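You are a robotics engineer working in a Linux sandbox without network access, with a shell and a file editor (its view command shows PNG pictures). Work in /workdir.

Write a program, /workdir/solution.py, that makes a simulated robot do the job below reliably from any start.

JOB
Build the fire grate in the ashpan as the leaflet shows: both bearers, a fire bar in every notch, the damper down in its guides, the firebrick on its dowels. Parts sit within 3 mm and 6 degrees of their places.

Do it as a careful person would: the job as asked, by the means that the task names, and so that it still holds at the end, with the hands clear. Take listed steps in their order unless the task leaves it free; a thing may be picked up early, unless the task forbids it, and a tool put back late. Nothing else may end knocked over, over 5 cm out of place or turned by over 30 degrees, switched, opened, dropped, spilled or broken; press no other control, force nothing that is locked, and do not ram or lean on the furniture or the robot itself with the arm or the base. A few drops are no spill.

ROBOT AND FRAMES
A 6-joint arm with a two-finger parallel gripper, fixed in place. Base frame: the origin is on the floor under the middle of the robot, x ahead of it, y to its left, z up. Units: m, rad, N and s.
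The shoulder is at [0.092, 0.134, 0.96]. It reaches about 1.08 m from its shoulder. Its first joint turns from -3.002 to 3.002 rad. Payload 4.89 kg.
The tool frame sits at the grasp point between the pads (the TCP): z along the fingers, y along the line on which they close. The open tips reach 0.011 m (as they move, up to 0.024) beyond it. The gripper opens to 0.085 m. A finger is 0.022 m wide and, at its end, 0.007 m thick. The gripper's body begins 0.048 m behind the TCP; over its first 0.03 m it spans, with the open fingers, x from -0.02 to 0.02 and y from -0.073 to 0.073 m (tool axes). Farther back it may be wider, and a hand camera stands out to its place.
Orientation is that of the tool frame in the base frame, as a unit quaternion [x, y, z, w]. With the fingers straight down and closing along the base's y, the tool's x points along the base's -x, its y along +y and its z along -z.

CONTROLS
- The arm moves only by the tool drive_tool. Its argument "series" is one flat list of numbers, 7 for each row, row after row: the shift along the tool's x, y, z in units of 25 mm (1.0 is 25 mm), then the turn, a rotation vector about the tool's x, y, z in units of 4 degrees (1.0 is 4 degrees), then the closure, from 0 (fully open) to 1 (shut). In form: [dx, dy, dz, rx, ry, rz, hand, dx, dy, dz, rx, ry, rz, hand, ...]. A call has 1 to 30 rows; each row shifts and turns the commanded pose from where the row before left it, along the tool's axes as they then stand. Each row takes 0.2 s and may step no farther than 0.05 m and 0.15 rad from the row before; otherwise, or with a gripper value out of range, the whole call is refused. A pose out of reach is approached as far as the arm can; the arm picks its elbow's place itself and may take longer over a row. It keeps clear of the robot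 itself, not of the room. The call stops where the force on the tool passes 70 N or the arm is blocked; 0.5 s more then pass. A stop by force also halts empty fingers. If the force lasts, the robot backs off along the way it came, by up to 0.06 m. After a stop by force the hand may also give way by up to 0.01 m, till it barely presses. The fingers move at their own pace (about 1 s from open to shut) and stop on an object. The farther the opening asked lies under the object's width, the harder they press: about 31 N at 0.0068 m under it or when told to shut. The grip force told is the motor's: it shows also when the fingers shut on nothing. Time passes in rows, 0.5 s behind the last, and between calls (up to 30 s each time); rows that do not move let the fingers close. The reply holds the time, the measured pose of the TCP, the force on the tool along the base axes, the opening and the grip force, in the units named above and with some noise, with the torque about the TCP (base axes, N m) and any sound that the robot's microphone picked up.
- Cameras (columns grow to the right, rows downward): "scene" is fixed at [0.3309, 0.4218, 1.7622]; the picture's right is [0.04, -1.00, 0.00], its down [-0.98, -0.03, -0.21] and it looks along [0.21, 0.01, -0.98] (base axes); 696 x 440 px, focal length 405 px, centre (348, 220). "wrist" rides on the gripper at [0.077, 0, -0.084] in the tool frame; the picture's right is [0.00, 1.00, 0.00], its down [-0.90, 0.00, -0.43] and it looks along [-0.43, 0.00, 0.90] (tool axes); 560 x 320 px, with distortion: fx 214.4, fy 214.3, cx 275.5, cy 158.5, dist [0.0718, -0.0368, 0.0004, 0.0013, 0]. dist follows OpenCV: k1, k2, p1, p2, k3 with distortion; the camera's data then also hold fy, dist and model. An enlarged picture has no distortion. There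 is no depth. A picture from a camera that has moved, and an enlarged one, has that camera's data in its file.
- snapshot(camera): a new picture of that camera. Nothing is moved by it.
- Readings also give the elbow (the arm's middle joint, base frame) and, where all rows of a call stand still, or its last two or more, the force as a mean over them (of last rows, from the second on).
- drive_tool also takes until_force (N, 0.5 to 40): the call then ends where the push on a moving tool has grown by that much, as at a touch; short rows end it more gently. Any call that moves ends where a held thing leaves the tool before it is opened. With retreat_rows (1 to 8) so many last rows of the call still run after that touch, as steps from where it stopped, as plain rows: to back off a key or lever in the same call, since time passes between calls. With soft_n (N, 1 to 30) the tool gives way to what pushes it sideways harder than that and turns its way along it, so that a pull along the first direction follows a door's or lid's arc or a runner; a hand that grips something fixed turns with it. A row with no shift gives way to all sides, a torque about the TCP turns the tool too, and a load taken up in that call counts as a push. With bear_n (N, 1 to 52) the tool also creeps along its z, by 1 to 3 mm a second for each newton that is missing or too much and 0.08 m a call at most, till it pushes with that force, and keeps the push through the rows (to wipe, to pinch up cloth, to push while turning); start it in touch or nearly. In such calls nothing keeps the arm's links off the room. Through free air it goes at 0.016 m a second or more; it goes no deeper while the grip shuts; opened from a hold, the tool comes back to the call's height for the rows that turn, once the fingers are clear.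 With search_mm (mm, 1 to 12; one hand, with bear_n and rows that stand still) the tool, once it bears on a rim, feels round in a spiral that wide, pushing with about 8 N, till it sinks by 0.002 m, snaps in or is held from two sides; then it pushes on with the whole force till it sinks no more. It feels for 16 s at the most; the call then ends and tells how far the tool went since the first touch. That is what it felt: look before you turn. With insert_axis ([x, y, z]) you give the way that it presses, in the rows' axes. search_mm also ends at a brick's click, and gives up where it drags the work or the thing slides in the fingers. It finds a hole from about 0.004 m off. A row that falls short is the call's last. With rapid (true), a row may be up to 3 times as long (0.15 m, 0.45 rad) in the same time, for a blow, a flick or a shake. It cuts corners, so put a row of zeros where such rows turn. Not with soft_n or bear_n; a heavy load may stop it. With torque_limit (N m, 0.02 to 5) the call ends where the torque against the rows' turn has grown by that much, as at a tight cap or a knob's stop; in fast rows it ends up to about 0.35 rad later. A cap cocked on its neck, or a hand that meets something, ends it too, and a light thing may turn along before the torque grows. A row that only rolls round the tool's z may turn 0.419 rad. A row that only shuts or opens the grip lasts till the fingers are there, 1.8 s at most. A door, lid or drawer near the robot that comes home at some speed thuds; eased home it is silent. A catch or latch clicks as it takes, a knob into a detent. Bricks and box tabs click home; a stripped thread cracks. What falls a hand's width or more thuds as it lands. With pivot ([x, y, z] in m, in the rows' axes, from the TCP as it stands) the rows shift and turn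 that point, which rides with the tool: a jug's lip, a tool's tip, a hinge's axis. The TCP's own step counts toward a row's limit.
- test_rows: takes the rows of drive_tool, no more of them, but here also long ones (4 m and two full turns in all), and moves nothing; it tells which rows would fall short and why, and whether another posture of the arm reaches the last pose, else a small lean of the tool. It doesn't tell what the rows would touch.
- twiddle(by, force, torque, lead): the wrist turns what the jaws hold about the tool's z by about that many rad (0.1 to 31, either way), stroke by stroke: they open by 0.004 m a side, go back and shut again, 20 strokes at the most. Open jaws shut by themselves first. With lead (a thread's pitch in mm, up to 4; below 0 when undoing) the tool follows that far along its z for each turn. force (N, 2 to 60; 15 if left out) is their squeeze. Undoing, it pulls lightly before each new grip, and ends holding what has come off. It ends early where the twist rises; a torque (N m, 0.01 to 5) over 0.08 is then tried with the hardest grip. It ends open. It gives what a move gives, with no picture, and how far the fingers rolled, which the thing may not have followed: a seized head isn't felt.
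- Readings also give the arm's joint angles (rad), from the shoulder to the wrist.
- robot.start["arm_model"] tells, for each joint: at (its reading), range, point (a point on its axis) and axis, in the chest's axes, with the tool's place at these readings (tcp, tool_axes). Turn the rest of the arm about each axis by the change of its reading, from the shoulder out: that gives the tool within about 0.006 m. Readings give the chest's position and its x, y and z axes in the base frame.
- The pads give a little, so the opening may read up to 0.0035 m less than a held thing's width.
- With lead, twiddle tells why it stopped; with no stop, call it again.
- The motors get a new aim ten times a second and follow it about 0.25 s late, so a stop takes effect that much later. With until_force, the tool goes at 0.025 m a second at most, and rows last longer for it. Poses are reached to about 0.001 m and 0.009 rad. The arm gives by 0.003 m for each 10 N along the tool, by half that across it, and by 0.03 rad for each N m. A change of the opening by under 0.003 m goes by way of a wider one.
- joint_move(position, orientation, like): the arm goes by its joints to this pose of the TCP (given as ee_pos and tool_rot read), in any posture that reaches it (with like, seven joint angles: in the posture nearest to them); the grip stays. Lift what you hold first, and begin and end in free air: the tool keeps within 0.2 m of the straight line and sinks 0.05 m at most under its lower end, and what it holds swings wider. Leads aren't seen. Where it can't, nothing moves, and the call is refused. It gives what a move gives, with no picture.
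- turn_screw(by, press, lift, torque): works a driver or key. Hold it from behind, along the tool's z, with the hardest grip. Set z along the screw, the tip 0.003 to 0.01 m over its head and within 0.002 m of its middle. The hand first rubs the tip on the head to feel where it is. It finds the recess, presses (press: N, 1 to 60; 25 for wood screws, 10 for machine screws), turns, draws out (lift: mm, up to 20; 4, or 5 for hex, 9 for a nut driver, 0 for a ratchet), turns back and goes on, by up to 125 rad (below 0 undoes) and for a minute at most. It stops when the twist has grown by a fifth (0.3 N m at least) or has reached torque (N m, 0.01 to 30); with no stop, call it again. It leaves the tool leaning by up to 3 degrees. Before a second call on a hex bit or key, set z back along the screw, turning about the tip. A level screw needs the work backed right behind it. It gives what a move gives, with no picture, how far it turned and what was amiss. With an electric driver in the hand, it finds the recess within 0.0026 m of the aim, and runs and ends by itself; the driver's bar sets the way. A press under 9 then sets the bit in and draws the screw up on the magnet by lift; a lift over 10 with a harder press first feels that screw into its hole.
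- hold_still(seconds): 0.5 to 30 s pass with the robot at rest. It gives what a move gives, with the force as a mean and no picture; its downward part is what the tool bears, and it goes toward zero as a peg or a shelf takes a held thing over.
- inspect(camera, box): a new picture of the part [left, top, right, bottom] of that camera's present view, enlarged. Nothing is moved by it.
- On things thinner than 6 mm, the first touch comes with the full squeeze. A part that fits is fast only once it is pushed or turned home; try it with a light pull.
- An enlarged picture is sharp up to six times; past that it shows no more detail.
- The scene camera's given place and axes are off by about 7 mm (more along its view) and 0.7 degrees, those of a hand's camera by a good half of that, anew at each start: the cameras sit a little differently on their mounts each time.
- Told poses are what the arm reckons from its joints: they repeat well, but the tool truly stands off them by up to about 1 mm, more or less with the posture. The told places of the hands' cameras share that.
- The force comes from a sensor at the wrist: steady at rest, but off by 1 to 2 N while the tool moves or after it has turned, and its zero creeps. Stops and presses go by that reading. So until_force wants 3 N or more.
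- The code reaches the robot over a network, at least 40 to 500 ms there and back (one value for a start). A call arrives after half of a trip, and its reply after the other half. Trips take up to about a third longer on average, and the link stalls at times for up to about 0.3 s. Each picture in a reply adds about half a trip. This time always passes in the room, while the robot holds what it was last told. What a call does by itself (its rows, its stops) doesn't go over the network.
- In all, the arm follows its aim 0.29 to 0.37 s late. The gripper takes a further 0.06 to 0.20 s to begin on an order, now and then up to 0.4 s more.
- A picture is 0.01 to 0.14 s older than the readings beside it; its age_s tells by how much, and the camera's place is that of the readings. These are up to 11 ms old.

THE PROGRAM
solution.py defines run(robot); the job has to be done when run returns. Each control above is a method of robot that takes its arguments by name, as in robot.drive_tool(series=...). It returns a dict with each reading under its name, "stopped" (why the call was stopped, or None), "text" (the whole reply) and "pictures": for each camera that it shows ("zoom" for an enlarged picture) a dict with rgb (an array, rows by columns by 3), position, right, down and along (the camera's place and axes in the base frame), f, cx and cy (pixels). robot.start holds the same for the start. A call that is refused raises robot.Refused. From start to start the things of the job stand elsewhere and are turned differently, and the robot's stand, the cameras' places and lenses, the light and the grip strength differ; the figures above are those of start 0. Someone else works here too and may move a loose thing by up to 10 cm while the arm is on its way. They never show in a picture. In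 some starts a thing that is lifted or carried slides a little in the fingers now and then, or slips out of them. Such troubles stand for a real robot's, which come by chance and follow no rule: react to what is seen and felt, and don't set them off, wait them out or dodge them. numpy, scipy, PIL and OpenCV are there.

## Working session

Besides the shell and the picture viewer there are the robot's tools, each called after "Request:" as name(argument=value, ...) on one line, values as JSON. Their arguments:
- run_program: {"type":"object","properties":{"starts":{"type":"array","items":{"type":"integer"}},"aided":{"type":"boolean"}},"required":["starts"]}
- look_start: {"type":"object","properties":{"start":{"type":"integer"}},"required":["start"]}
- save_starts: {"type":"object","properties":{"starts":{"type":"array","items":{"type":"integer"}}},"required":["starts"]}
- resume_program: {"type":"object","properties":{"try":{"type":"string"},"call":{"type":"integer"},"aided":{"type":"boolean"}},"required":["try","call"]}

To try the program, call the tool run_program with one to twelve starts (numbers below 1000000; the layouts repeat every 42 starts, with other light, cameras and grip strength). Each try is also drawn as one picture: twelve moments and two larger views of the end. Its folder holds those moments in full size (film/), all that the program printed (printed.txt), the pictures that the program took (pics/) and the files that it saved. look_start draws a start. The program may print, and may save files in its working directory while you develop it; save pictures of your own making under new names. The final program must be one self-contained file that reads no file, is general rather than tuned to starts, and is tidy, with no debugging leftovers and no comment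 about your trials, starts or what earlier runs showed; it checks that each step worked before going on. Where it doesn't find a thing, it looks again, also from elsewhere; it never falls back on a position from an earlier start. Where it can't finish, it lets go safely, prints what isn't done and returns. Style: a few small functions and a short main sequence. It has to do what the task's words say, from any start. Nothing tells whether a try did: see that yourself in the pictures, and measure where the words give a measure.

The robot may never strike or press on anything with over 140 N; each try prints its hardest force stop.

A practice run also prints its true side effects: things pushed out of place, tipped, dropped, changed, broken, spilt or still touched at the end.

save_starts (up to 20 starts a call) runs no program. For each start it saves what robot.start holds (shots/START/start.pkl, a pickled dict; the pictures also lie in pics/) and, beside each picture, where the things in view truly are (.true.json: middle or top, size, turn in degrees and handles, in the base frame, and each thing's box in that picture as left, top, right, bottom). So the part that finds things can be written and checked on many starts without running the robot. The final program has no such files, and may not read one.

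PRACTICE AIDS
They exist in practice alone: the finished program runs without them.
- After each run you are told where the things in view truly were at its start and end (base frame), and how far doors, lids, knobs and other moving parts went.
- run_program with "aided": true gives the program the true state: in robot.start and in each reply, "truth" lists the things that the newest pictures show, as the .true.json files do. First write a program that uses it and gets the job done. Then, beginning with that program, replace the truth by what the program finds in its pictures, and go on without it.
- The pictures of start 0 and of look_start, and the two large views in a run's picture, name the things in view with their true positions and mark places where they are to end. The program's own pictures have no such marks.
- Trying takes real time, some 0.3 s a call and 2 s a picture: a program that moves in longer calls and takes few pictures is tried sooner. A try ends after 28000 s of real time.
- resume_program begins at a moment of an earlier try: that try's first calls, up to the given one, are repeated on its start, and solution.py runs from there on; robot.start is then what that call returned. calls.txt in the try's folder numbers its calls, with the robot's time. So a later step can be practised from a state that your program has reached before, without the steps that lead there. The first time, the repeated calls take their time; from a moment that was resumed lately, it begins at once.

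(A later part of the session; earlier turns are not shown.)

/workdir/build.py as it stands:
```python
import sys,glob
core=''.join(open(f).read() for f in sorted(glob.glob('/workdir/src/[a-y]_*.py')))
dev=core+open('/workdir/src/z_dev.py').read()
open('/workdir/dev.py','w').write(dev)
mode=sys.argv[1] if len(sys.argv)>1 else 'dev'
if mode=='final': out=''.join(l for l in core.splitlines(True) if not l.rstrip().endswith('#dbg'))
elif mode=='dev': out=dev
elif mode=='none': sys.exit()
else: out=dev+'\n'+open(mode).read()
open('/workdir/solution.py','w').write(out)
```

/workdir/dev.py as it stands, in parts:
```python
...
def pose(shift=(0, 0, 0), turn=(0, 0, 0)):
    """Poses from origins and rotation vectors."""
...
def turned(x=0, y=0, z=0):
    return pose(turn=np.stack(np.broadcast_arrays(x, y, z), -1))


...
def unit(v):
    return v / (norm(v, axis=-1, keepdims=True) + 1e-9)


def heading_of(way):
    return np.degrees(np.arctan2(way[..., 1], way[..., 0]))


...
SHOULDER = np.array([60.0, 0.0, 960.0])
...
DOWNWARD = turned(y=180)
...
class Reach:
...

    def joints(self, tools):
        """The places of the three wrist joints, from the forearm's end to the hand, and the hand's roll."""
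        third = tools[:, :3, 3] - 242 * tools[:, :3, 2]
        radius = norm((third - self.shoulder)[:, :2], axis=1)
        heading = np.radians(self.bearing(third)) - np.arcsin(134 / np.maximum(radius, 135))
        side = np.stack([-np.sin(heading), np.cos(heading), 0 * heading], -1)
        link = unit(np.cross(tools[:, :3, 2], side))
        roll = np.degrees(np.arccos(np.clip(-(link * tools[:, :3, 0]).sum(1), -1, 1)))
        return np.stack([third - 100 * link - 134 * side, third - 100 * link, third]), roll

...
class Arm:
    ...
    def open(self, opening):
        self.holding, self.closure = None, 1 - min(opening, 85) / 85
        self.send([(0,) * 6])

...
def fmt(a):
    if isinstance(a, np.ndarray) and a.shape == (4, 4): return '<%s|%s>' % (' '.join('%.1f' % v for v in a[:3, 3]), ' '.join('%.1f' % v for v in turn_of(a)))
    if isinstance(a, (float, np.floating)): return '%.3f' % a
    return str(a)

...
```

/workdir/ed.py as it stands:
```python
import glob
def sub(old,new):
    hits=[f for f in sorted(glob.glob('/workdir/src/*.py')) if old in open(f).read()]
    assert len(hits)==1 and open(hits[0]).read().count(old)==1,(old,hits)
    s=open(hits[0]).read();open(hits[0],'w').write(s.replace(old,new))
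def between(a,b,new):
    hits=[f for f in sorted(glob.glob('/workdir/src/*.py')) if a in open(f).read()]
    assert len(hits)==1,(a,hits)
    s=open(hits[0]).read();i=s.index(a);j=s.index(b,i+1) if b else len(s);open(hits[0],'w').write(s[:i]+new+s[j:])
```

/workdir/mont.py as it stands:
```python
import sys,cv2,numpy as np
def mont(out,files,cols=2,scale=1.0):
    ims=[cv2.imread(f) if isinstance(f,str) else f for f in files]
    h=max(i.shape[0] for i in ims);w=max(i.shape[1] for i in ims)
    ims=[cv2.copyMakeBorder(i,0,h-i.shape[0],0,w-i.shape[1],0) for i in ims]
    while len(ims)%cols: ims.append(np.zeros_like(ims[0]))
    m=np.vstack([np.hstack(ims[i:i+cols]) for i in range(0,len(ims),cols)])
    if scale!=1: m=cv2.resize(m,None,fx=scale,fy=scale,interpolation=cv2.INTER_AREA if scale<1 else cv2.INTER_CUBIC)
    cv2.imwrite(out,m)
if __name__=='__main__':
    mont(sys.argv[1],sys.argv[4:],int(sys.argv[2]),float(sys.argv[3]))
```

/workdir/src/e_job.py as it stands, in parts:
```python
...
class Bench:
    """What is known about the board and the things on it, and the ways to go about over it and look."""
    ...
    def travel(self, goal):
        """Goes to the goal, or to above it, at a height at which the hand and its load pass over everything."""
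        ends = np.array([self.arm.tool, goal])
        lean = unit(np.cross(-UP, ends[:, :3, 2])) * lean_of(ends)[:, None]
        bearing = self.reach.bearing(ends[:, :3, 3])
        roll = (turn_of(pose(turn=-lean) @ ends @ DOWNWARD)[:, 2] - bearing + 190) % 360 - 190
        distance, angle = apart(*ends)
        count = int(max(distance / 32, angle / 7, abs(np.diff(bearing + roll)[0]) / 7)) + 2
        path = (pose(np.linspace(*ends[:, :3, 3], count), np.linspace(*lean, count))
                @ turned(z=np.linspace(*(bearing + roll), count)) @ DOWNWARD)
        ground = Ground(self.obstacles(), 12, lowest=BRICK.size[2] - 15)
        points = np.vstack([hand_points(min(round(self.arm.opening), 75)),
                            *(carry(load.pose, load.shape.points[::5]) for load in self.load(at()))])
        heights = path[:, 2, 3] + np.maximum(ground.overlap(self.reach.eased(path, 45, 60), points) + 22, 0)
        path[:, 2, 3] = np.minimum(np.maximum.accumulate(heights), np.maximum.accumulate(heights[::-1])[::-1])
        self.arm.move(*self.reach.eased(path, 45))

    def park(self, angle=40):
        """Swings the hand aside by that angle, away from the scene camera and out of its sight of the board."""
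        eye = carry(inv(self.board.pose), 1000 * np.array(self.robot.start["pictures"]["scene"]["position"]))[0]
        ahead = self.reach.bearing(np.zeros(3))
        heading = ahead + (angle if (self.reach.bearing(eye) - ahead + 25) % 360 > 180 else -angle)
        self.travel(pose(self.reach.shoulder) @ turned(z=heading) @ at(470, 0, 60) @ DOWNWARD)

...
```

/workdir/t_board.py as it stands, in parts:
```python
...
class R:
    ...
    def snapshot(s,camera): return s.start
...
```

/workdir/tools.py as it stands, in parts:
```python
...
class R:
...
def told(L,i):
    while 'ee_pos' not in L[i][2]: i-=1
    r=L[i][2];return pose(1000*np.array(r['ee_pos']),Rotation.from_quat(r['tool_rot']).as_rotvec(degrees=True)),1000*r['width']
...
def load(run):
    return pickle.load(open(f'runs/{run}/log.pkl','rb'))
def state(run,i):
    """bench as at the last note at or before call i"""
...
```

View /workdir/runs/040_start42387/film.png

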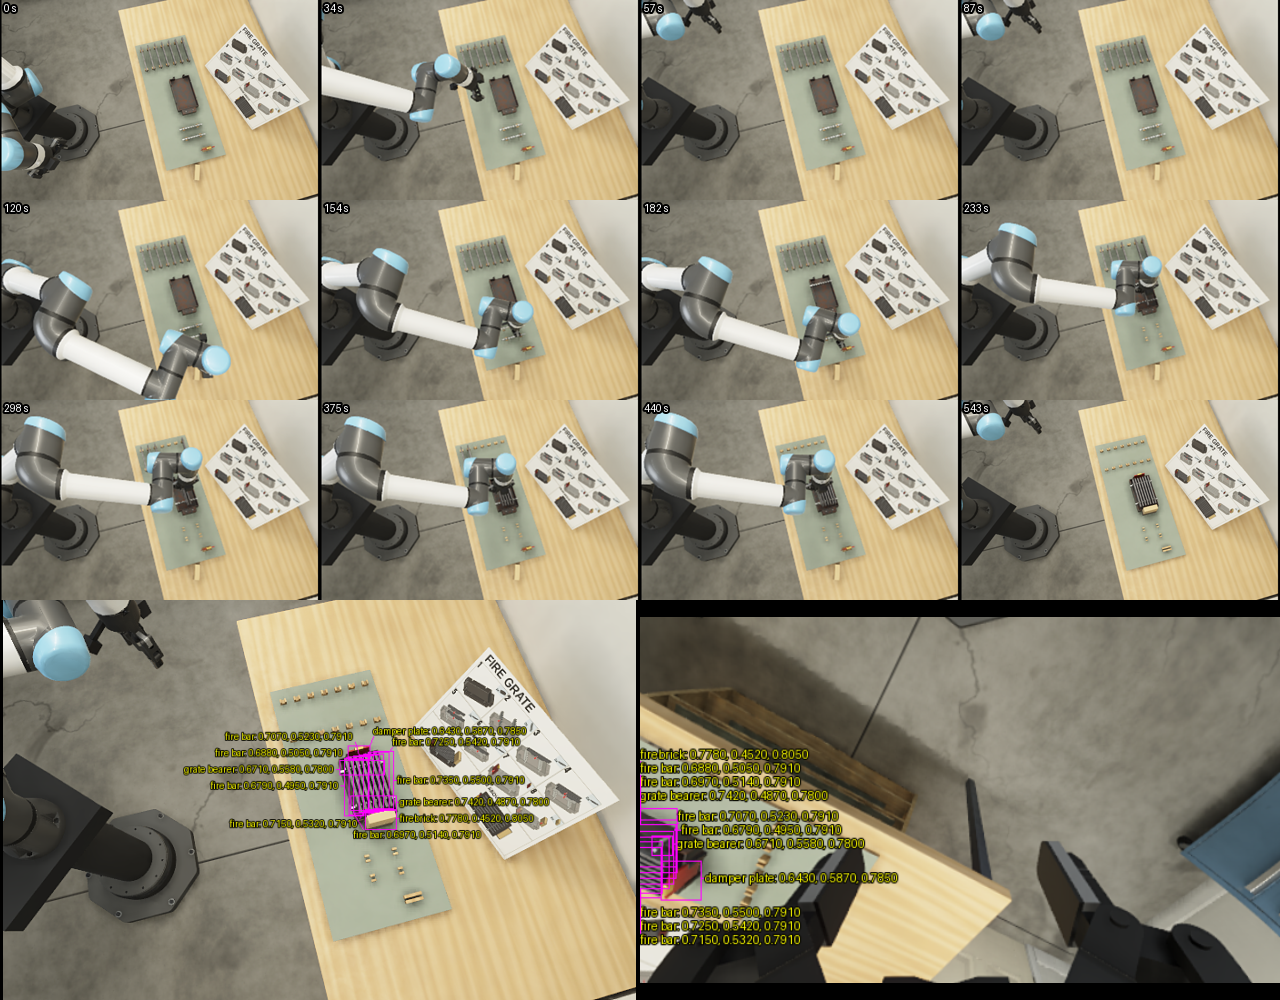

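```bash
cd /workdir && python3 - <<'E'
from ed import *
sub('''    def joints(self, tools):''','''    def skirting(self, path):
        """The path, bent outward where it would cut in toward the robot's body."""
        spokes = (path[:, :3, 3] - self.shoulder) * (1, 1, 0)
        radii = norm(spokes, axis=1, keepdims=True)
        return pose(unit(spokes) * np.maximum(min(radii[[0, -1]].min(), 450) - radii, 0)) @ path

    def joints(self, tools):''')
sub('''        path = (pose(np.linspace(*ends[:, :3, 3], count), np.linspace(*lean, count))
                @ turned(z=np.linspace(*(bearing + roll), count)) @ DOWNWARD)
''','''        path = self.reach.skirting(pose(np.linspace(*ends[:, :3, 3], count), np.linspace(*lean, count))
                                   @ turned(z=np.linspace(*(bearing + roll), count)) @ DOWNWARD)
''')
E
python3 build.py none; cat > t.py <<'E'
from tools import *
import glob
seen={}
for d in sorted(glob.glob('shots/*')):
    s=int(d.split('/')[1])
    if s%42 in seen: continue
    seen[s%42]=1
    b=Bench(R(pickle.load(open(d+'/start.pkl','rb'))));out=[]
    b.arm.move=lambda *t,**k: out.append(np.array(t))
    b.park();p=b.board.pose@out[0];r=norm(p[:,:2,3]-SHOULDER[:2],axis=1);h=heading_of(p[:,:3,3]-SHOULDER)
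    if abs(h[0]-h[-1])>60 or r.min()<440: print(s%42,len(p),'r %.0f %.0f %.0f'%(r[0],r.min(),r[-1]),'h %.0f %.0f'%(h[0],h[-1]),'z %.0f %.0f'%(p[0,2,3],p[-1,2,3]),'step %.0f'%norm(np.diff(p[:,:3,3],axis=0),axis=1).max())
a,b=[cv2.imread(f'runs/040_start42172/pics/{n}_zoom.png') for n in (260,296)]
cv2.imwrite('o/cmp.png',cv2.resize(np.hstack([a,cv2.resize(b,a.shape[1::-1])]),None,fx=.8,fy=.8))
E
python3 t.py
```

```text
3 10 r 422 422 470 h 33 -3 z 1032 1020 step 32
5 21 r 501 450 470 h 3 81 z 1014 1020 step 37
6 19 r 496 450 470 h 66 -4 z 1019 1020 step 35
7 14 r 389 389 470 h 44 -10 z 1094 1020 step 33
12 19 r 508 450 470 h 66 -3 z 1002 1020 step 35
13 21 r 593 450 470 h 58 -12 z 1085 1020 step 33
17 23 r 583 450 470 h 70 -10 z 1076 1020 step 35
18 4 r 407 407 470 h -7 -1 z 1050 1020 step 29
20 24 r 505 450 470 h 89 -5 z 1089 1020 step 43
21 20 r 564 450 470 h -6 64 z 1052 1020 step 34
22 20 r 556 450 470 h 8 77 z 1012 1020 step 33
28 19 r 492 450 470 h 66 -3 z 1060 1020 step 35
```

View /workdir/o/cmp.png

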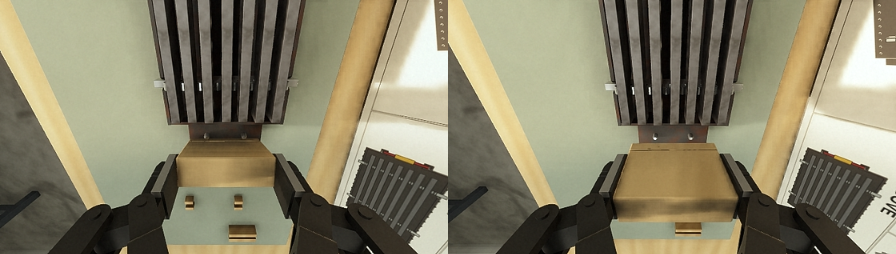

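```bash
cd /workdir && python3 build.py final && python3 -m py_compile solution.py && awk 'length>120' solution.py; cp solution.py final_041.py; diff final_038.py solution.py
```

```text
538a539,544
>     def skirting(self, path):
>         """The path, bent outward where it would cut in toward the robot's body."""
>         spokes = (path[:, :3, 3] - self.shoulder) * (1, 1, 0)
>         radii = norm(spokes, axis=1, keepdims=True)
>         return pose(unit(spokes) * np.maximum(min(radii[[0, -1]].min(), 450) - radii, 0)) @ path
> 
900,901c906,907
<         path = (pose(np.linspace(*ends[:, :3, 3], count), np.linspace(*lean, count))
<                 @ turned(z=np.linspace(*(bearing + roll), count)) @ DOWNWARD)
---
>         path = self.reach.skirting(pose(np.linspace(*ends[:, :3, 3], count), np.linspace(*lean, count))
>                                    @ turned(z=np.linspace(*(bearing + roll), count)) @ DOWNWARD)
```

Request:
run_program(starts=[30,42387,42430,42473,42516,42559,42602,42645,42688,42731,42774,42817])

```text
start 30: the program ran to its end; ended at 526 s after 238 calls; force stops 0; side effects: none; picture: runs/041_start30/film.png
truly, at the start (base frame, m): grate bearer middle [0.859, 0.35, 0.765], turned -45.0 degrees; grate bearer middle [0.894, 0.315, 0.765], turned -45.0 degrees; fire bar middle [0.46, 0.552, 0.763], turned -45.0 degrees; fire bar middle [0.488, 0.58, 0.763], turned -45.0 degrees; fire bar middle [0.516, 0.608, 0.763], turned -45.0 degrees; fire bar middle [0.544, 0.636, 0.763], turned -45.0 degrees; fire bar middle [0.573, 0.665, 0.763], turned -45.0 degrees; fire bar middle [0.601, 0.693, 0.763], turned -45.0 degrees; fire bar middle [0.629, 0.721, 0.763], turned -45.0 degrees; damper plate middle [0.976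, 0.297, 0.781], turned -45.0 degrees; firebrick middle [0.883, 0.11, 0.772], turned 68.0 degrees
truly, at the end (base frame, m): grate bearer middle [0.707, 0.523, 0.78], turned -45.0 degrees; grate bearer middle [0.777, 0.452, 0.78], turned -45.0 degrees; fire bar middle [0.715, 0.459, 0.791], turned -45.0 degrees; fire bar middle [0.77, 0.515, 0.791], turned -45.0 degrees; fire bar middle [0.761, 0.506, 0.791], turned -45.0 degrees; fire bar middle [0.751, 0.497, 0.791], turned -45.0 degrees; fire bar middle [0.742, 0.487, 0.791], turned -45.0 degrees; fire bar middle [0.733, 0.478, 0.791], turned -45.0 degrees; fire bar middle [0.724, 0.468, 0.791], turned -45.0 degrees; damper plate middle [0.679, 0.552, 0.785], turned -45.0 degrees; firebrick middle [0.814, 0.417, 0.805], turned 135.0 degrees
The fire grate is built.

start 42387: the program ran to its end; ended at 552 s after 237 calls; force stops 0; side effects: none; picture: runs/041_start42387/film.png
truly, at the start (base frame, m): grate bearer middle [0.824, 0.385, 0.765], turned -45.0 degrees; grate bearer middle [0.859, 0.35, 0.765], turned -45.0 degrees; fire bar middle [0.424, 0.587, 0.763], turned -45.0 degrees; fire bar middle [0.453, 0.615, 0.763], turned -45.0 degrees; fire bar middle [0.481, 0.643, 0.763], turned -45.0 degrees; fire bar middle [0.509, 0.672, 0.763], turned -45.0 degrees; fire bar middle [0.537, 0.7, 0.763], turned -45.0 degrees; fire bar middle [0.566, 0.728, 0.763], turned -45.0 degrees; fire bar middle [0.594, 0.757, 0.763], turned -45.0 degrees; damper plate middle [0.94, 0.332, 0.781], turned -45.0 degrees; firebrick middle [0.946, 0.211, 0.766], turned 24.0 degrees
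truly, at the end (base frame, m): grate bearer middle [0.671, 0.558, 0.78], turned -45.0 degrees; grate bearer middle [0.742, 0.488, 0.78], turned -45.0 degrees; fire bar middle [0.679, 0.495, 0.791], turned 135.0 degrees; fire bar middle [0.735, 0.55, 0.791], turned 135.0 degrees; fire bar middle [0.725, 0.542, 0.791], turned 135.0 degrees; fire bar middle [0.716, 0.533, 0.791], turned 135.0 degrees; fire bar middle [0.706, 0.523, 0.791], turned 135.0 degrees; fire bar middle [0.698, 0.514, 0.791], turned 135.0 degrees; fire bar middle [0.688, 0.505, 0.791], turned 135.0 degrees; damper plate middle [0.643, 0.587, 0.785], turned -45.0 degrees; firebrick middle [0.778, 0.452, 0.805], turned -45.0 degrees
The fire grate is built.

start 42430: the program ran to its end; ended at 528 s after 237 calls; force stops 0; side effects: none; picture: runs/041_start42430/film.png
truly, at the start (base frame, m): grate bearer middle [0.859, 0.35, 0.765], turned -45.0 degrees; grate bearer middle [0.894, 0.315, 0.765], turned -45.0 degrees; fire bar middle [0.46, 0.552, 0.763], turned -45.0 degrees; fire bar middle [0.488, 0.58, 0.763], turned -45.0 degrees; fire bar middle [0.516, 0.608, 0.763], turned -45.0 degrees; fire bar middle [0.544, 0.636, 0.763], turned -45.0 degrees; fire bar middle [0.573, 0.665, 0.763], turned -45.0 degrees; fire bar middle [0.601, 0.693, 0.763], turned -45.0 degrees; fire bar middle [0.629, 0.721, 0.763], turned -45.0 degrees; damper plate middle [0.976, 0.297, 0.781], turned -45.0 degrees; firebrick middle [0.774, 0.214, 0.775], turned -149.0 degrees
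truly, at the end (base frame, m): grate bearer middle [0.707, 0.524, 0.78], turned -45.0 degrees; grate bearer middle [0.778, 0.453, 0.78], turned -45.0 degrees; fire bar middle [0.715, 0.461, 0.791], turned -45.0 degrees; fire bar middle [0.77, 0.516, 0.791], turned -45.0 degrees; fire bar middle [0.762, 0.507, 0.791], turned -45.0 degrees; fire bar middle [0.753, 0.497, 0.791], turned -45.0 degrees; fire bar middle [0.743, 0.487, 0.791], turned -45.0 degrees; fire bar middle [0.733, 0.479, 0.791], turned -45.0 degrees; fire bar middle [0.724, 0.47, 0.791], turned -45.0 degrees; damper plate middle [0.679, 0.552, 0.785], turned -45.0 degrees; firebrick middle [0.814, 0.417, 0.805], turned 135.0 degrees
The fire grate is built.

start 42473: the program ran to its end; ended at 576 s after 256 calls; force stops 0; side effects: none; picture: runs/041_start42473/film.png
truly, at the start (base frame, m): grate bearer middle [0.788, 0.209, 0.765], turned -45.0 degrees; grate bearer middle [0.824, 0.173, 0.765], turned -45.0 degrees; fire bar middle [0.389, 0.41, 0.763], turned -45.0 degrees; fire bar middle [0.417, 0.438, 0.763], turned -45.0 degrees; fire bar middle [0.445, 0.467, 0.763], turned -45.0 degrees; fire bar middle [0.474, 0.495, 0.763], turned -45.0 degrees; fire bar middle [0.502, 0.523, 0.763], turned -45.0 degrees; fire bar middle [0.53, 0.552, 0.763], turned -45.0 degrees; fire bar middle [0.559, 0.58, 0.763], turned -45.0 degrees; damper plate middle [0.905, 0.156, 0.781], turned -45.0 degrees; firebrick middle [0.991, 0.114, 0.766], turned -111.0 degrees
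truly, at the end (base frame, m): grate bearer middle [0.636, 0.381, 0.78], turned -45.0 degrees; grate bearer middle [0.707, 0.311, 0.78], turned -45.0 degrees; fire bar middle [0.644, 0.319, 0.791], turned -45.0 degrees; fire bar middle [0.699, 0.374, 0.791], turned -45.0 degrees; fire bar middle [0.69, 0.365, 0.791], turned -45.0 degrees; fire bar middle [0.681, 0.356, 0.791], turned -45.0 degrees; fire bar middle [0.672, 0.346, 0.791], turned -45.0 degrees; fire bar middle [0.662, 0.337, 0.791], turned -45.0 degrees; fire bar middle [0.654, 0.328, 0.791], turned -45.0 degrees; damper plate middle [0.608, 0.41, 0.785], turned -45.0 degrees; firebrick middle [0.743, 0.276, 0.805], turned -45.0 degrees
Setback: the part slipped out of the fingers.
The fire grate is built.

start 42516: the program ran to its end; ended at 596 s after 237 calls; force stops 0; side effects: none; picture: runs/041_start42516/film.png
truly, at the start (base frame, m): grate bearer middle [0.824, 0.315, 0.765], turned -45.0 degrees; grate bearer middle [0.859, 0.279, 0.765], turned -45.0 degrees; fire bar middle [0.424, 0.516, 0.763], turned -45.0 degrees; fire bar middle [0.453, 0.544, 0.763], turned -45.0 degrees; fire bar middle [0.481, 0.573, 0.763], turned -45.0 degrees; fire bar middle [0.509, 0.601, 0.763], turned -45.0 degrees; fire bar middle [0.537, 0.629, 0.763], turned -45.0 degrees; fire bar middle [0.566, 0.658, 0.763], turned -45.0 degrees; fire bar middle [0.594, 0.686, 0.763], turned -45.0 degrees; damper plate middle [0.94, 0.262, 0.781], turned -45.0 degrees; firebrick middle [0.712, 0.265, 0.775], turned -27.0 degrees; fire grate board middle [0.682, 0.428, 0.752], turned -45.0 degrees; ashpan middle [0.713, 0.447, 0.767], turned -45.0 degrees
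truly, at the end (base frame, m): grate bearer middle [0.672, 0.488, 0.78], turned -45.0 degrees; grate bearer middle [0.742, 0.418, 0.78], turned -45.0 degrees; fire bar middle [0.68, 0.425, 0.791], turned -45.0 degrees; fire bar middle [0.735, 0.48, 0.791], turned -45.0 degrees; fire bar middle [0.726, 0.471, 0.791], turned -45.0 degrees; fire bar middle [0.716, 0.462, 0.791], turned -45.0 degrees; fire bar middle [0.707, 0.453, 0.791], turned -45.0 degrees; fire bar middle [0.698, 0.444, 0.791], turned -45.0 degrees; fire bar middle [0.689, 0.434, 0.791], turned -45.0 degrees; damper plate middle [0.643, 0.517, 0.785], turned -45.0 degrees; firebrick middle [0.778, 0.382, 0.805], turned -45.0 degrees
The fire grate is built.

start 42559: the program ran to its end; ended at 530 s after 237 calls; force stops 0; side effects: none; picture: runs/041_start42559/film.png
truly, at the start (base frame, m): grate bearer middle [0.859, 0.209, 0.765], turned -45.0 degrees; grate bearer middle [0.894, 0.173, 0.765], turned -45.0 degrees; fire bar middle [0.46, 0.41, 0.763], turned -45.0 degrees; fire bar middle [0.488, 0.438, 0.763], turned -45.0 degrees; fire bar middle [0.516, 0.467, 0.763], turned -45.0 degrees; fire bar middle [0.544, 0.495, 0.763], turned -45.0 degrees; fire bar middle [0.573, 0.523, 0.763], turned -45.0 degrees; fire bar middle [0.601, 0.552, 0.763], turned -45.0 degrees; fire bar middle [0.629, 0.58, 0.763], turned -45.0 degrees; damper plate middle [0.976, 0.156, 0.781], turned -45.0 degrees; firebrick middle [0.861, -0.003, 0.775], turned 46.0 degrees
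truly, at the end (base frame, m): grate bearer middle [0.708, 0.382, 0.78], turned -45.0 degrees; grate bearer middle [0.779, 0.311, 0.78], turned -45.0 degrees; fire bar middle [0.715, 0.32, 0.791], turned -45.0 degrees; fire bar middle [0.771, 0.374, 0.791], turned -45.0 degrees; fire bar middle [0.761, 0.366, 0.791], turned -45.0 degrees; fire bar middle [0.752, 0.356, 0.791], turned -45.0 degrees; fire bar middle [0.742, 0.347, 0.791], turned -45.0 degrees; fire bar middle [0.734, 0.337, 0.791], turned -45.0 degrees; fire bar middle [0.724, 0.329, 0.791], turned -45.0 degrees; damper plate middle [0.679, 0.41, 0.785], turned -45.0 degrees; firebrick middle [0.814, 0.276, 0.805], turned -45.0 degrees
The fire grate is built.

start 42602: the program ran to its end; ended at 519 s after 238 calls; force stops 0; side effects: none; picture: runs/041_start42602/film.png
truly, at the start (base frame, m): grate bearer middle [0.824, 0.173, 0.765], turned -45.0 degrees; grate bearer middle [0.859, 0.138, 0.765], turned -45.0 degrees; fire bar middle [0.424, 0.375, 0.763], turned -45.0 degrees; fire bar middle [0.453, 0.403, 0.763], turned -45.0 degrees; fire bar middle [0.481, 0.431, 0.763], turned -45.0 degrees; fire bar middle [0.509, 0.46, 0.763], turned -45.0 degrees; fire bar middle [0.537, 0.488, 0.763], turned -45.0 degrees; fire bar middle [0.566, 0.516, 0.763], turned -45.0 degrees; fire bar middle [0.594, 0.544, 0.763], turned -45.0 degrees; damper plate middle [0.94, 0.12, 0.781], turned -45.0 degrees; firebrick middle [0.996, 0.169, 0.775], turned 73.0 degrees
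truly, at the end (base frame, m): grate bearer middle [0.672, 0.347, 0.78], turned -45.0 degrees; grate bearer middle [0.743, 0.276, 0.78], turned -45.0 degrees; fire bar middle [0.68, 0.284, 0.791], turned -45.0 degrees; fire bar middle [0.735, 0.339, 0.791], turned -45.0 degrees; fire bar middle [0.726, 0.33, 0.791], turned -45.0 degrees; fire bar middle [0.717, 0.32, 0.791], turned -45.0 degrees; fire bar middle [0.707, 0.311, 0.791], turned -45.0 degrees; fire bar middle [0.698, 0.302, 0.791], turned -45.0 degrees; fire bar middle [0.688, 0.293, 0.791], turned -45.0 degrees; damper plate middle [0.643, 0.375, 0.785], turned -45.0 degrees; firebrick middle [0.778, 0.24, 0.805], turned 135.0 degrees
The fire grate is built.

start 42645: the program ran to its end; ended at 598 s after 237 calls; force stops 0; side effects: none; picture: runs/041_start42645/film.png
truly, at the start (base frame, m): grate bearer middle [0.894, 0.315, 0.765], turned -45.0 degrees; grate bearer middle [0.93, 0.279, 0.765], turned -45.0 degrees; fire bar middle [0.495, 0.516, 0.763], turned -45.0 degrees; fire bar middle [0.523, 0.544, 0.763], turned -45.0 degrees; fire bar middle [0.552, 0.573, 0.763], turned -45.0 degrees; fire bar middle [0.58, 0.601, 0.763], turned -45.0 degrees; fire bar middle [0.608, 0.629, 0.763], turned -45.0 degrees; fire bar middle [0.636, 0.658, 0.763], turned -45.0 degrees; fire bar middle [0.665, 0.686, 0.763], turned -45.0 degrees; damper plate middle [1.011, 0.262, 0.781], turned -45.0 degrees; firebrick middle [0.921, 0.218, 0.775], turned 134.0 degrees
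truly, at the end (base frame, m): grate bearer middle [0.742, 0.487, 0.78], turned -45.0 degrees; grate bearer middle [0.813, 0.417, 0.78], turned -45.0 degrees; fire bar middle [0.75, 0.425, 0.791], turned -45.0 degrees; fire bar middle [0.805, 0.48, 0.791], turned -45.0 degrees; fire bar middle [0.796, 0.471, 0.791], turned -45.0 degrees; fire bar middle [0.787, 0.461, 0.791], turned -45.0 degrees; fire bar middle [0.777, 0.452, 0.791], turned -45.0 degrees; fire bar middle [0.768, 0.443, 0.791], turned -45.0 degrees; fire bar middle [0.76, 0.434, 0.791], turned -45.0 degrees; damper plate middle [0.714, 0.517, 0.785], turned -45.0 degrees; firebrick middle [0.849, 0.382, 0.805], turned 135.0 degrees
The fire grate is built.

start 42688: the program ran to its end; ended at 594 s after 237 calls; force stops 0; side effects: none; picture: runs/041_start42688/film.png
truly, at the start (base frame, m): grate bearer middle [0.824, 0.244, 0.765], turned -45.0 degrees; grate bearer middle [0.859, 0.209, 0.765], turned -45.0 degrees; fire bar middle [0.424, 0.445, 0.763], turned -45.0 degrees; fire bar middle [0.453, 0.474, 0.763], turned -45.0 degrees; fire bar middle [0.481, 0.502, 0.763], turned -45.0 degrees; fire bar middle [0.509, 0.53, 0.763], turned -45.0 degrees; fire bar middle [0.537, 0.559, 0.763], turned -45.0 degrees; fire bar middle [0.566, 0.587, 0.763], turned -45.0 degrees; fire bar middle [0.594, 0.615, 0.763], turned -45.0 degrees; damper plate middle [0.94, 0.191, 0.781], turned -45.0 degrees; firebrick middle [0.755, 0.076, 0.775], turned -25.0 degrees
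truly, at the end (base frame, m): grate bearer middle [0.672, 0.418, 0.78], turned -45.0 degrees; grate bearer middle [0.743, 0.347, 0.78], turned -45.0 degrees; fire bar middle [0.681, 0.354, 0.791], turned -45.0 degrees; fire bar middle [0.735, 0.41, 0.791], turned -45.0 degrees; fire bar middle [0.726, 0.401, 0.791], turned -45.0 degrees; fire bar middle [0.717, 0.391, 0.791], turned -45.0 degrees; fire bar middle [0.708, 0.382, 0.791], turned -45.0 degrees; fire bar middle [0.699, 0.373, 0.791], turned -45.0 degrees; fire bar middle [0.689, 0.364, 0.791], turned -45.0 degrees; damper plate middle [0.643, 0.446, 0.785], turned -45.0 degrees; firebrick middle [0.778, 0.311, 0.805], turned -45.0 degrees
The fire grate is built.

start 42731: the program ran to its end; ended at 684 s after 302 calls; force stops 0; side effects: none; picture: runs/041_start42731/film.png
truly, at the start (base frame, m): grate bearer middle [0.93, 0.279, 0.765], turned -45.0 degrees; grate bearer middle [0.965, 0.244, 0.765], turned -45.0 degrees; fire bar middle [0.53, 0.481, 0.763], turned -45.0 degrees; fire bar middle [0.559, 0.509, 0.763], turned -45.0 degrees; fire bar middle [0.587, 0.537, 0.763], turned -45.0 degrees; fire bar middle [0.615, 0.566, 0.763], turned -45.0 degrees; fire bar middle [0.643, 0.594, 0.763], turned -45.0 degrees; fire bar middle [0.672, 0.622, 0.763], turned -45.0 degrees; fire bar middle [0.7, 0.651, 0.763], turned -45.0 degrees; damper plate middle [1.047, 0.226, 0.781], turned -45.0 degrees; firebrick middle [0.867, 0.116, 0.775], turned 145.0 degrees
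truly, at the end (base frame, m): grate bearer middle [0.778, 0.453, 0.78], turned -45.0 degrees; grate bearer middle [0.849, 0.382, 0.78], turned -45.0 degrees; fire bar middle [0.841, 0.445, 0.791], turned -45.0 degrees; fire bar middle [0.795, 0.399, 0.791], turned -45.0 degrees; fire bar middle [0.804, 0.408, 0.791], turned -45.0 degrees; fire bar middle [0.786, 0.39, 0.791], turned -45.0 degrees; fire bar middle [0.814, 0.417, 0.791], turned -45.0 degrees; fire bar middle [0.823, 0.427, 0.791], turned -45.0 degrees; fire bar middle [0.833, 0.436, 0.791], turned -45.0 degrees; damper plate middle [0.749, 0.481, 0.785], turned -45.0 degrees; firebrick middle [0.884, 0.347, 0.805], turned 135.0 degrees
Setback: the part slipped out of the fingers.
Setback: something is in the fingers' way.
The fire grate is built.

start 42774: the program ran to its end; ended at 574 s after 237 calls; force stops 0; side effects: none; picture: runs/041_start42774/film.png
truly, at the start (base frame, m): grate bearer middle [0.788, 0.279, 0.765], turned -45.0 degrees; grate bearer middle [0.824, 0.244, 0.765], turned -45.0 degrees; fire bar middle [0.389, 0.481, 0.763], turned -45.0 degrees; fire bar middle [0.417, 0.509, 0.763], turned -45.0 degrees; fire bar middle [0.445, 0.537, 0.763], turned -45.0 degrees; fire bar middle [0.474, 0.566, 0.763], turned -45.0 degrees; fire bar middle [0.502, 0.594, 0.763], turned -45.0 degrees; fire bar middle [0.53, 0.622, 0.763], turned -45.0 degrees; fire bar middle [0.559, 0.651, 0.763], turned -45.0 degrees; damper plate middle [0.905, 0.226, 0.781], turned -45.0 degrees; firebrick middle [0.786, 0.449, 0.775], turned -20.0 degrees; fire grate board middle [0.647, 0.392, 0.752], turned -45.0 degrees
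truly, at the end (base frame, m): grate bearer middle [0.637, 0.452, 0.78], turned -45.0 degrees; grate bearer middle [0.708, 0.382, 0.78], turned -45.0 degrees; fire bar middle [0.645, 0.39, 0.791], turned -45.0 degrees; fire bar middle [0.7, 0.444, 0.791], turned -45.0 degrees; fire bar middle [0.69, 0.436, 0.791], turned -45.0 degrees; fire bar middle [0.681, 0.427, 0.791], turned -45.0 degrees; fire bar middle [0.672, 0.418, 0.791], turned -45.0 degrees; fire bar middle [0.663, 0.408, 0.791], turned -45.0 degrees; fire bar middle [0.654, 0.399, 0.791], turned -45.0 degrees; damper plate middle [0.608, 0.482, 0.785], turned -45.0 degrees; firebrick middle [0.743, 0.346, 0.805], turned -45.0 degrees
The fire grate is built.

start 42817: the program ran to its end; ended at 1013 s after 397 calls; force stops 0; side effects: none; picture: runs/041_start42817/film.png
truly, at the start (base frame, m): grate bearer middle [0.753, 0.244, 0.765], turned -45.0 degrees; grate bearer middle [0.788, 0.209, 0.765], turned -45.0 degrees; fire bar middle [0.354, 0.445, 0.763], turned -45.0 degrees; fire bar middle [0.382, 0.474, 0.763], turned -45.0 degrees; fire bar middle [0.41, 0.502, 0.763], turned -45.0 degrees; fire bar middle [0.438, 0.53, 0.763], turned -45.0 degrees; fire bar middle [0.467, 0.559, 0.763], turned -45.0 degrees; fire bar middle [0.495, 0.587, 0.763], turned -45.0 degrees; fire bar middle [0.523, 0.615, 0.763], turned -45.0 degrees; damper plate middle [0.87, 0.191, 0.781], turned -45.0 degrees; firebrick middle [0.734, 0.083, 0.775], turned 9.0 degrees; fire grate board middle [0.612, 0.357, 0.752], turned -45.0 degrees; ashpan middle [0.642, 0.376, 0.767], turned -45.0 degrees
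truly, at the end (base frame, m): grate bearer middle [0.645, 0.379, 0.78], turned -47.0 degrees; grate bearer middle [0.713, 0.305, 0.78], turned -47.0 degrees; fire bar middle [0.709, 0.368, 0.791], turned -47.0 degrees; fire bar middle [0.65, 0.317, 0.791], turned -47.0 degrees; fire bar middle [0.699, 0.359, 0.791], turned -48.0 degrees; fire bar middle [0.689, 0.351, 0.791], turned -47.0 degrees; fire bar middle [0.679, 0.342, 0.791], turned -47.0 degrees; fire bar middle [0.669, 0.333, 0.791], turned -47.0 degrees; fire bar middle [0.661, 0.324, 0.791], turned -47.0 degrees; damper plate middle [0.617, 0.408, 0.785], turned -47.0 degrees; firebrick middle [0.747, 0.268, 0.805], turned -47.0 degrees
Setback: the part slipped out of the fingers.
Setback: the part slipped out of the fingers.
The fire grate is built.
```

View /workdir/runs/041_start42817/film.png

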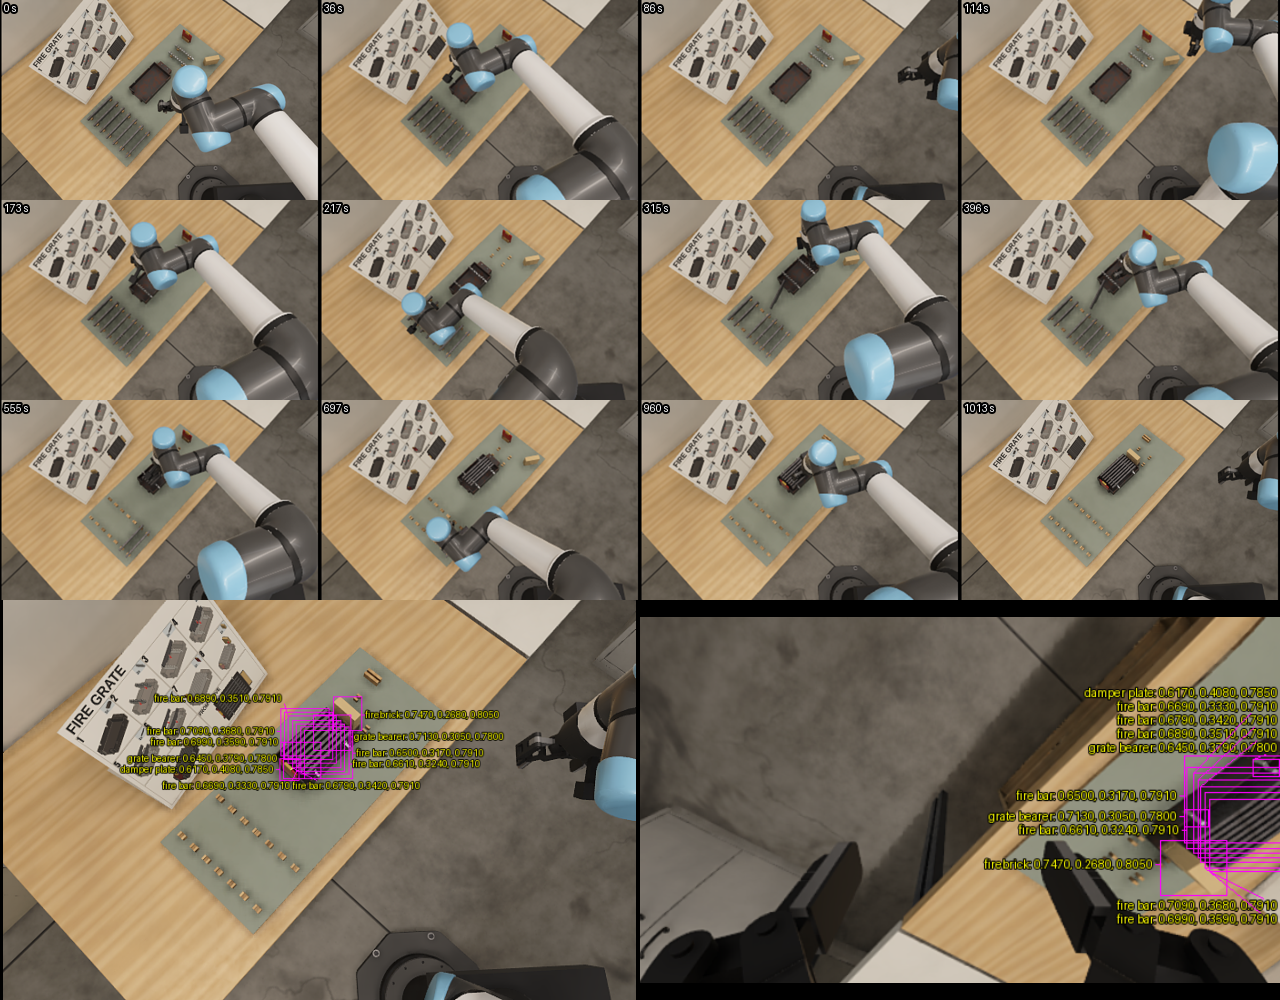

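```bash
cd /workdir && cat > t2.py <<'E'
import numpy as np
D={42430:"707 524 778 453 715 461 770 516 762 507 753 497 743 487 733 479 724 470 679 552 814 417",
42473:"636 381 707 311 644 319 699 374 690 365 681 356 672 346 662 337 654 328 608 410 743 276",
42516:"672 488 742 418 680 425 735 480 726 471 716 462 707 453 698 444 689 434 643 517 778 382",
42559:"708 382 779 311 715 320 771 374 761 366 752 356 742 347 734 337 724 329 679 410 814 276",
42602:"672 347 743 276 680 284 735 339 726 330 717 320 707 311 698 302 688 293 643 375 778 240",
42645:"742 487 813 417 750 425 805 480 796 471 787 461 777 452 768 443 760 434 714 517 849 382",
42688:"672 418 743 347 681 354 735 410 726 401 717 391 708 382 699 373 689 364 643 446 778 311",
42731:"778 453 849 382 841 445 795 399 804 408 786 390 814 417 823 427 833 436 749 481 884 347",
42774:"637 452 708 382 645 390 700 444 690 436 681 427 672 418 663 408 654 399 608 482 743 346",
42817:"645 379 713 305 709 368 650 317 699 359 689 351 679 342 669 333 661 324 617 408 747 268"}
seats=np.array([-50,50,*(13j*k for k in range(-3,4)),-90.6,100.3])
for s,t in D.items():
    v=np.array(t.split(),float);p=v[::2]+1j*v[1::2];u=(p[-1]-p[-2])/abs(p[-1]-p[-2]);q=(p-p[:2].mean())/u
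    d=abs(q[:,None]-seats);print(s,'all seats filled',len(set(d.argmin(1)))==11,'worst %.1f mm'%d.min(1).max())
E
python3 t2.py; cmp solution.py runs/041_start42817/solution.py && echo "solution.py is the tried file"
```

```text
42430 all seats filled True worst 1.6 mm
42473 all seats filled True worst 0.9 mm
42516 all seats filled True worst 0.7 mm
42559 all seats filled True worst 1.6 mm
42602 all seats filled True worst 1.1 mm
42645 all seats filled True worst 1.1 mm
42688 all seats filled True worst 1.4 mm
42731 all seats filled True worst 1.2 mm
42774 all seats filled True worst 1.2 mm
42817 all seats filled True worst 1.6 mm
solution.py is the tried file
```

```bash
cd /workdir && cat > t.py <<'E'
from tools import *
L,b,_=state('037_start133',107)
for i in range(100,110):
    n,k,r=L[i]
    if 'ee_pos' in r: print(i,n,len(k.get('series',[]))//7,r['time'],fmt(inv(b.board.pose)@told(L,i)[0]),r['wrist_force'],r['moment'],r['width'],[l for l in r['text'].splitlines() if 'sound' in l or 'heard' in l])
L2=load('037_start136')
j=[int(l.split('#')[1].split(']')[0]) for l in open('runs/037_start136/dbg.txt') if 'pan 1' in l][2]
ims=[L[107][2]['pictures']['zoom']['rgb'],L2[j][2]['pictures']['zoom']['rgb']]
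cv2.imwrite('o/cmp.png',np.hstack([cv2.resize(i[...,::-1],(560,320)) for i in ims]))
E
python3 t.py; sed -n 74,112p runs/041_start42817/calls.txt | awk '{printf "%s:%s:%s ", $1,$2,substr($4,1,3)}'
```

```text
100 drive_tool 10 284.0 <-245.3 40.3 73.3|0.1 180.0 -0.2> [2.3, -4.7, 0.7] [0.65, 0.37, -0.03] 0.0853 []
102 drive_tool 1 286.5 <-245.1 40.3 73.3|0.1 180.0 -0.2> [2.1, -4.1, 0.6] [0.57, 0.35, -0.04] 0.0173 []
103 drive_tool 10 289.4 <-244.9 41.6 26.4|0.1 180.0 -0.2> [-0.2, 0.8, 0.1] [-0.13, -0.02, 0.01] 0.0173 []
104 drive_tool 1 291.0 <-244.8 41.4 26.5|0.1 180.0 -0.2> [-1.1, 0.8, 0.5] [-0.2, -0.06, 0.01] 0.0065 []
105 drive_tool 4 292.7 <-244.6 42.3 51.2|-0.1 -180.0 0.4> [0.0, 0.6, -2.6] [-0.11, 0.02, 0.03] 0.0068 []
106 drive_tool 10 295.8 <0.7 35.3 96.1|0.1 179.7 0.2> [-0.8, 0.7, -1.8] [-0.1, -0.1, 0.0] 0.0068 []
108 drive_tool 4 298.2 <-9.2 35.0 150.1|1.6 -179.6 -0.5> [-0.6, 0.4, -1.3] [-0.05, -0.1, 0.0] 0.0068 []
74:201.8:dri 75:201.9:ins 76:205.4:dri 77:205.5:ins 78:210.1:dri 79:210.2:ins 80:212.3:dri 81:215.3:dri 82:216.8:dri 83:218.4:dri 84:221.2:dri 85:222.9:dri 86:225.5:dri 87:225.6:ins 88:229.1:dri 89:229.2:ins 90:232.8:dri 91:232.9:ins 92:244.3:dri 93:244.4:ins 94:247.9:dri 95:248.0:ins 96:251.5:dri 97:251.7:ins 98:260.2:dri 99:260.3:ins 100:263.6:dri 101:263.7:ins 102:267.1:dri 103:267.2:ins 104:279.4:dri 105:279.5:ins 106:283.0:dri 107:283.1:ins 108:286.6:dri 109:286.7:ins 110:295.2:dri 111:295.4:ins 112:298.7:dri 
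```

View /workdir/o/cmp.png

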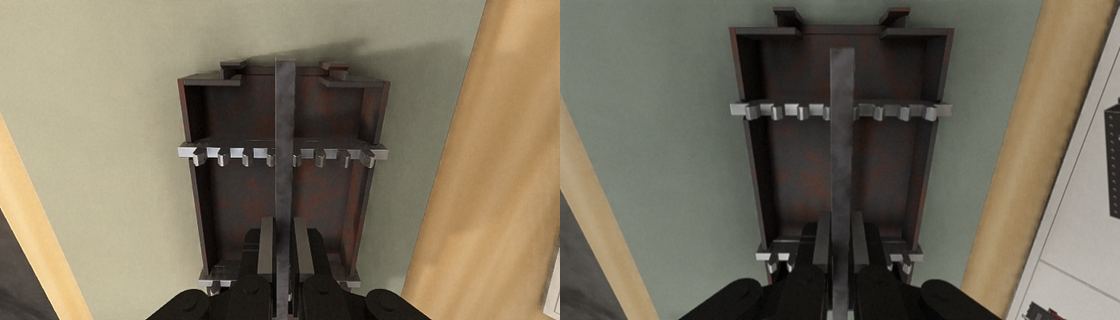

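```bash
cd /workdir && cat > solution.py <<'E'
import numpy as np
def run(robot):
    def show(r):
        p=np.array(r['ee_pos']);t=robot.snapshot(camera='wrist')['truth']
        bar=min((x for x in t if x['name']=='fire bar'),key=lambda x:np.linalg.norm(np.array(x['centre'])-p))
        print(p,r['width'],'bar-tcp',((np.array(bar['centre'])-p)*1000).round(),'tilt',bar['tilt'],[x['centre'] for x in t if x['name']=='grate bearer'][:1])
    show(robot.start)
    for dx,dz in [(0,34),(32,0),(32,0),(32,0),(32,2),(32,9),(32,0),(32,0)]:
        show(robot.drive_tool(series=[-dx/25,-dx/25*0.022,-dz/25,0,0,0,1]))
E
```

```text
(no output)
```

Request:
resume_program(try="041_start42817", call=83, aided=true)

```text
start 42817: the program ran to its end; ended at 228 s after 17 calls; force stops 0; side effects: none; picture: runs/042_start42817/film.png
truly, at the start (base frame, m): grate bearer middle [0.753, 0.244, 0.765], turned -45.0 degrees; grate bearer middle [0.788, 0.209, 0.765], turned -45.0 degrees; fire bar middle [0.354, 0.445, 0.763], turned -45.0 degrees; fire bar middle [0.382, 0.474, 0.763], turned -45.0 degrees; fire bar middle [0.41, 0.502, 0.763], turned -45.0 degrees; fire bar middle [0.438, 0.53, 0.763], turned -45.0 degrees; fire bar middle [0.467, 0.559, 0.763], turned -45.0 degrees; fire bar middle [0.495, 0.587, 0.763], turned -45.0 degrees; fire bar middle [0.523, 0.615, 0.763], turned -45.0 degrees; damper plate middle [0.87, 0.191, 0.781], turned -45.0 degrees; firebrick middle [0.734, 0.083, 0.775], turned 9.0 degrees; fire grate board middle [0.612, 0.357, 0.752], turned -45.0 degrees; ashpan middle [0.642, 0.376, 0.767], turned -45.0 degrees
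truly, at the end (base frame, m): grate bearer middle [0.644, 0.378, 0.78], turned -47.0 degrees; grate bearer middle [0.713, 0.305, 0.78], turned -47.0 degrees; fire bar middle [0.354, 0.445, 0.763], turned -45.0 degrees; fire bar middle [0.382, 0.474, 0.763], turned -45.0 degrees; fire bar middle [0.41, 0.502, 0.763], turned -45.0 degrees; fire bar middle [0.438, 0.53, 0.763], turned -45.0 degrees; fire bar middle [0.581, 0.439, 0.763], turned -32.0 degrees; fire bar middle [0.495, 0.587, 0.763], turned -45.0 degrees; fire bar middle [0.523, 0.615, 0.763], turned -45.0 degrees; damper plate middle [0.87, 0.191, 0.781], turned -45.0 degrees; firebrick middle [0.734, 0.083, 0.775], turned 9.0 degrees; fire grate board middle [0.612, 0.357, 0.752], turned -45.0 degrees; ashpan middle [0.684, 0.336, 0.767], turned -47.0 degrees; leaflet middle [0.776, 0.654, 0.873], turned -33.0 degrees
[0.4657 0.5591 0.8   ] 0.0067 bar-tcp [  1.  -0. -36.] tilt 2 [[0.601, 0.417, 0.78]]
[0.4657 0.5592 0.8343] 0.0067 bar-tcp [  1.  -0. -36.] tilt 2 [[0.601, 0.417, 0.78]]
[0.4878 0.5366 0.8344] 0.0067 bar-tcp [  1.  -1. -36.] tilt 2 [[0.601, 0.417, 0.78]]
[0.5097 0.5128 0.8337] 0.0067 bar-tcp [  1.  -1. -37.] tilt 2 [[0.601, 0.417, 0.78]]
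[0.5315 0.4898 0.834 ] 0.0067 bar-tcp [  2.  -1. -36.] tilt 2 [[0.601, 0.417, 0.78]]
[0.5512 0.4699 0.8378] 0.0067 bar-tcp [  1.   0. -37.] tilt 3 [[0.604, 0.414, 0.781]]
[0.5732 0.4465 0.847 ] 0.0067 bar-tcp [ -1.   2. -38.] tilt 9 [[0.625, 0.394, 0.781]]
[0.593  0.426  0.8493] 0.0067 bar-tcp [ -2.   3. -37.] tilt 11 [[0.645, 0.378, 0.781]]
[0.6204 0.3971 0.8455] 0.0 bar-tcp [-39.  42. -83.] tilt 0 [[0.644, 0.378, 0.78]]
```

```bash
cd /workdir && cp final_041.py solution.py
```

```text
(no output)
```

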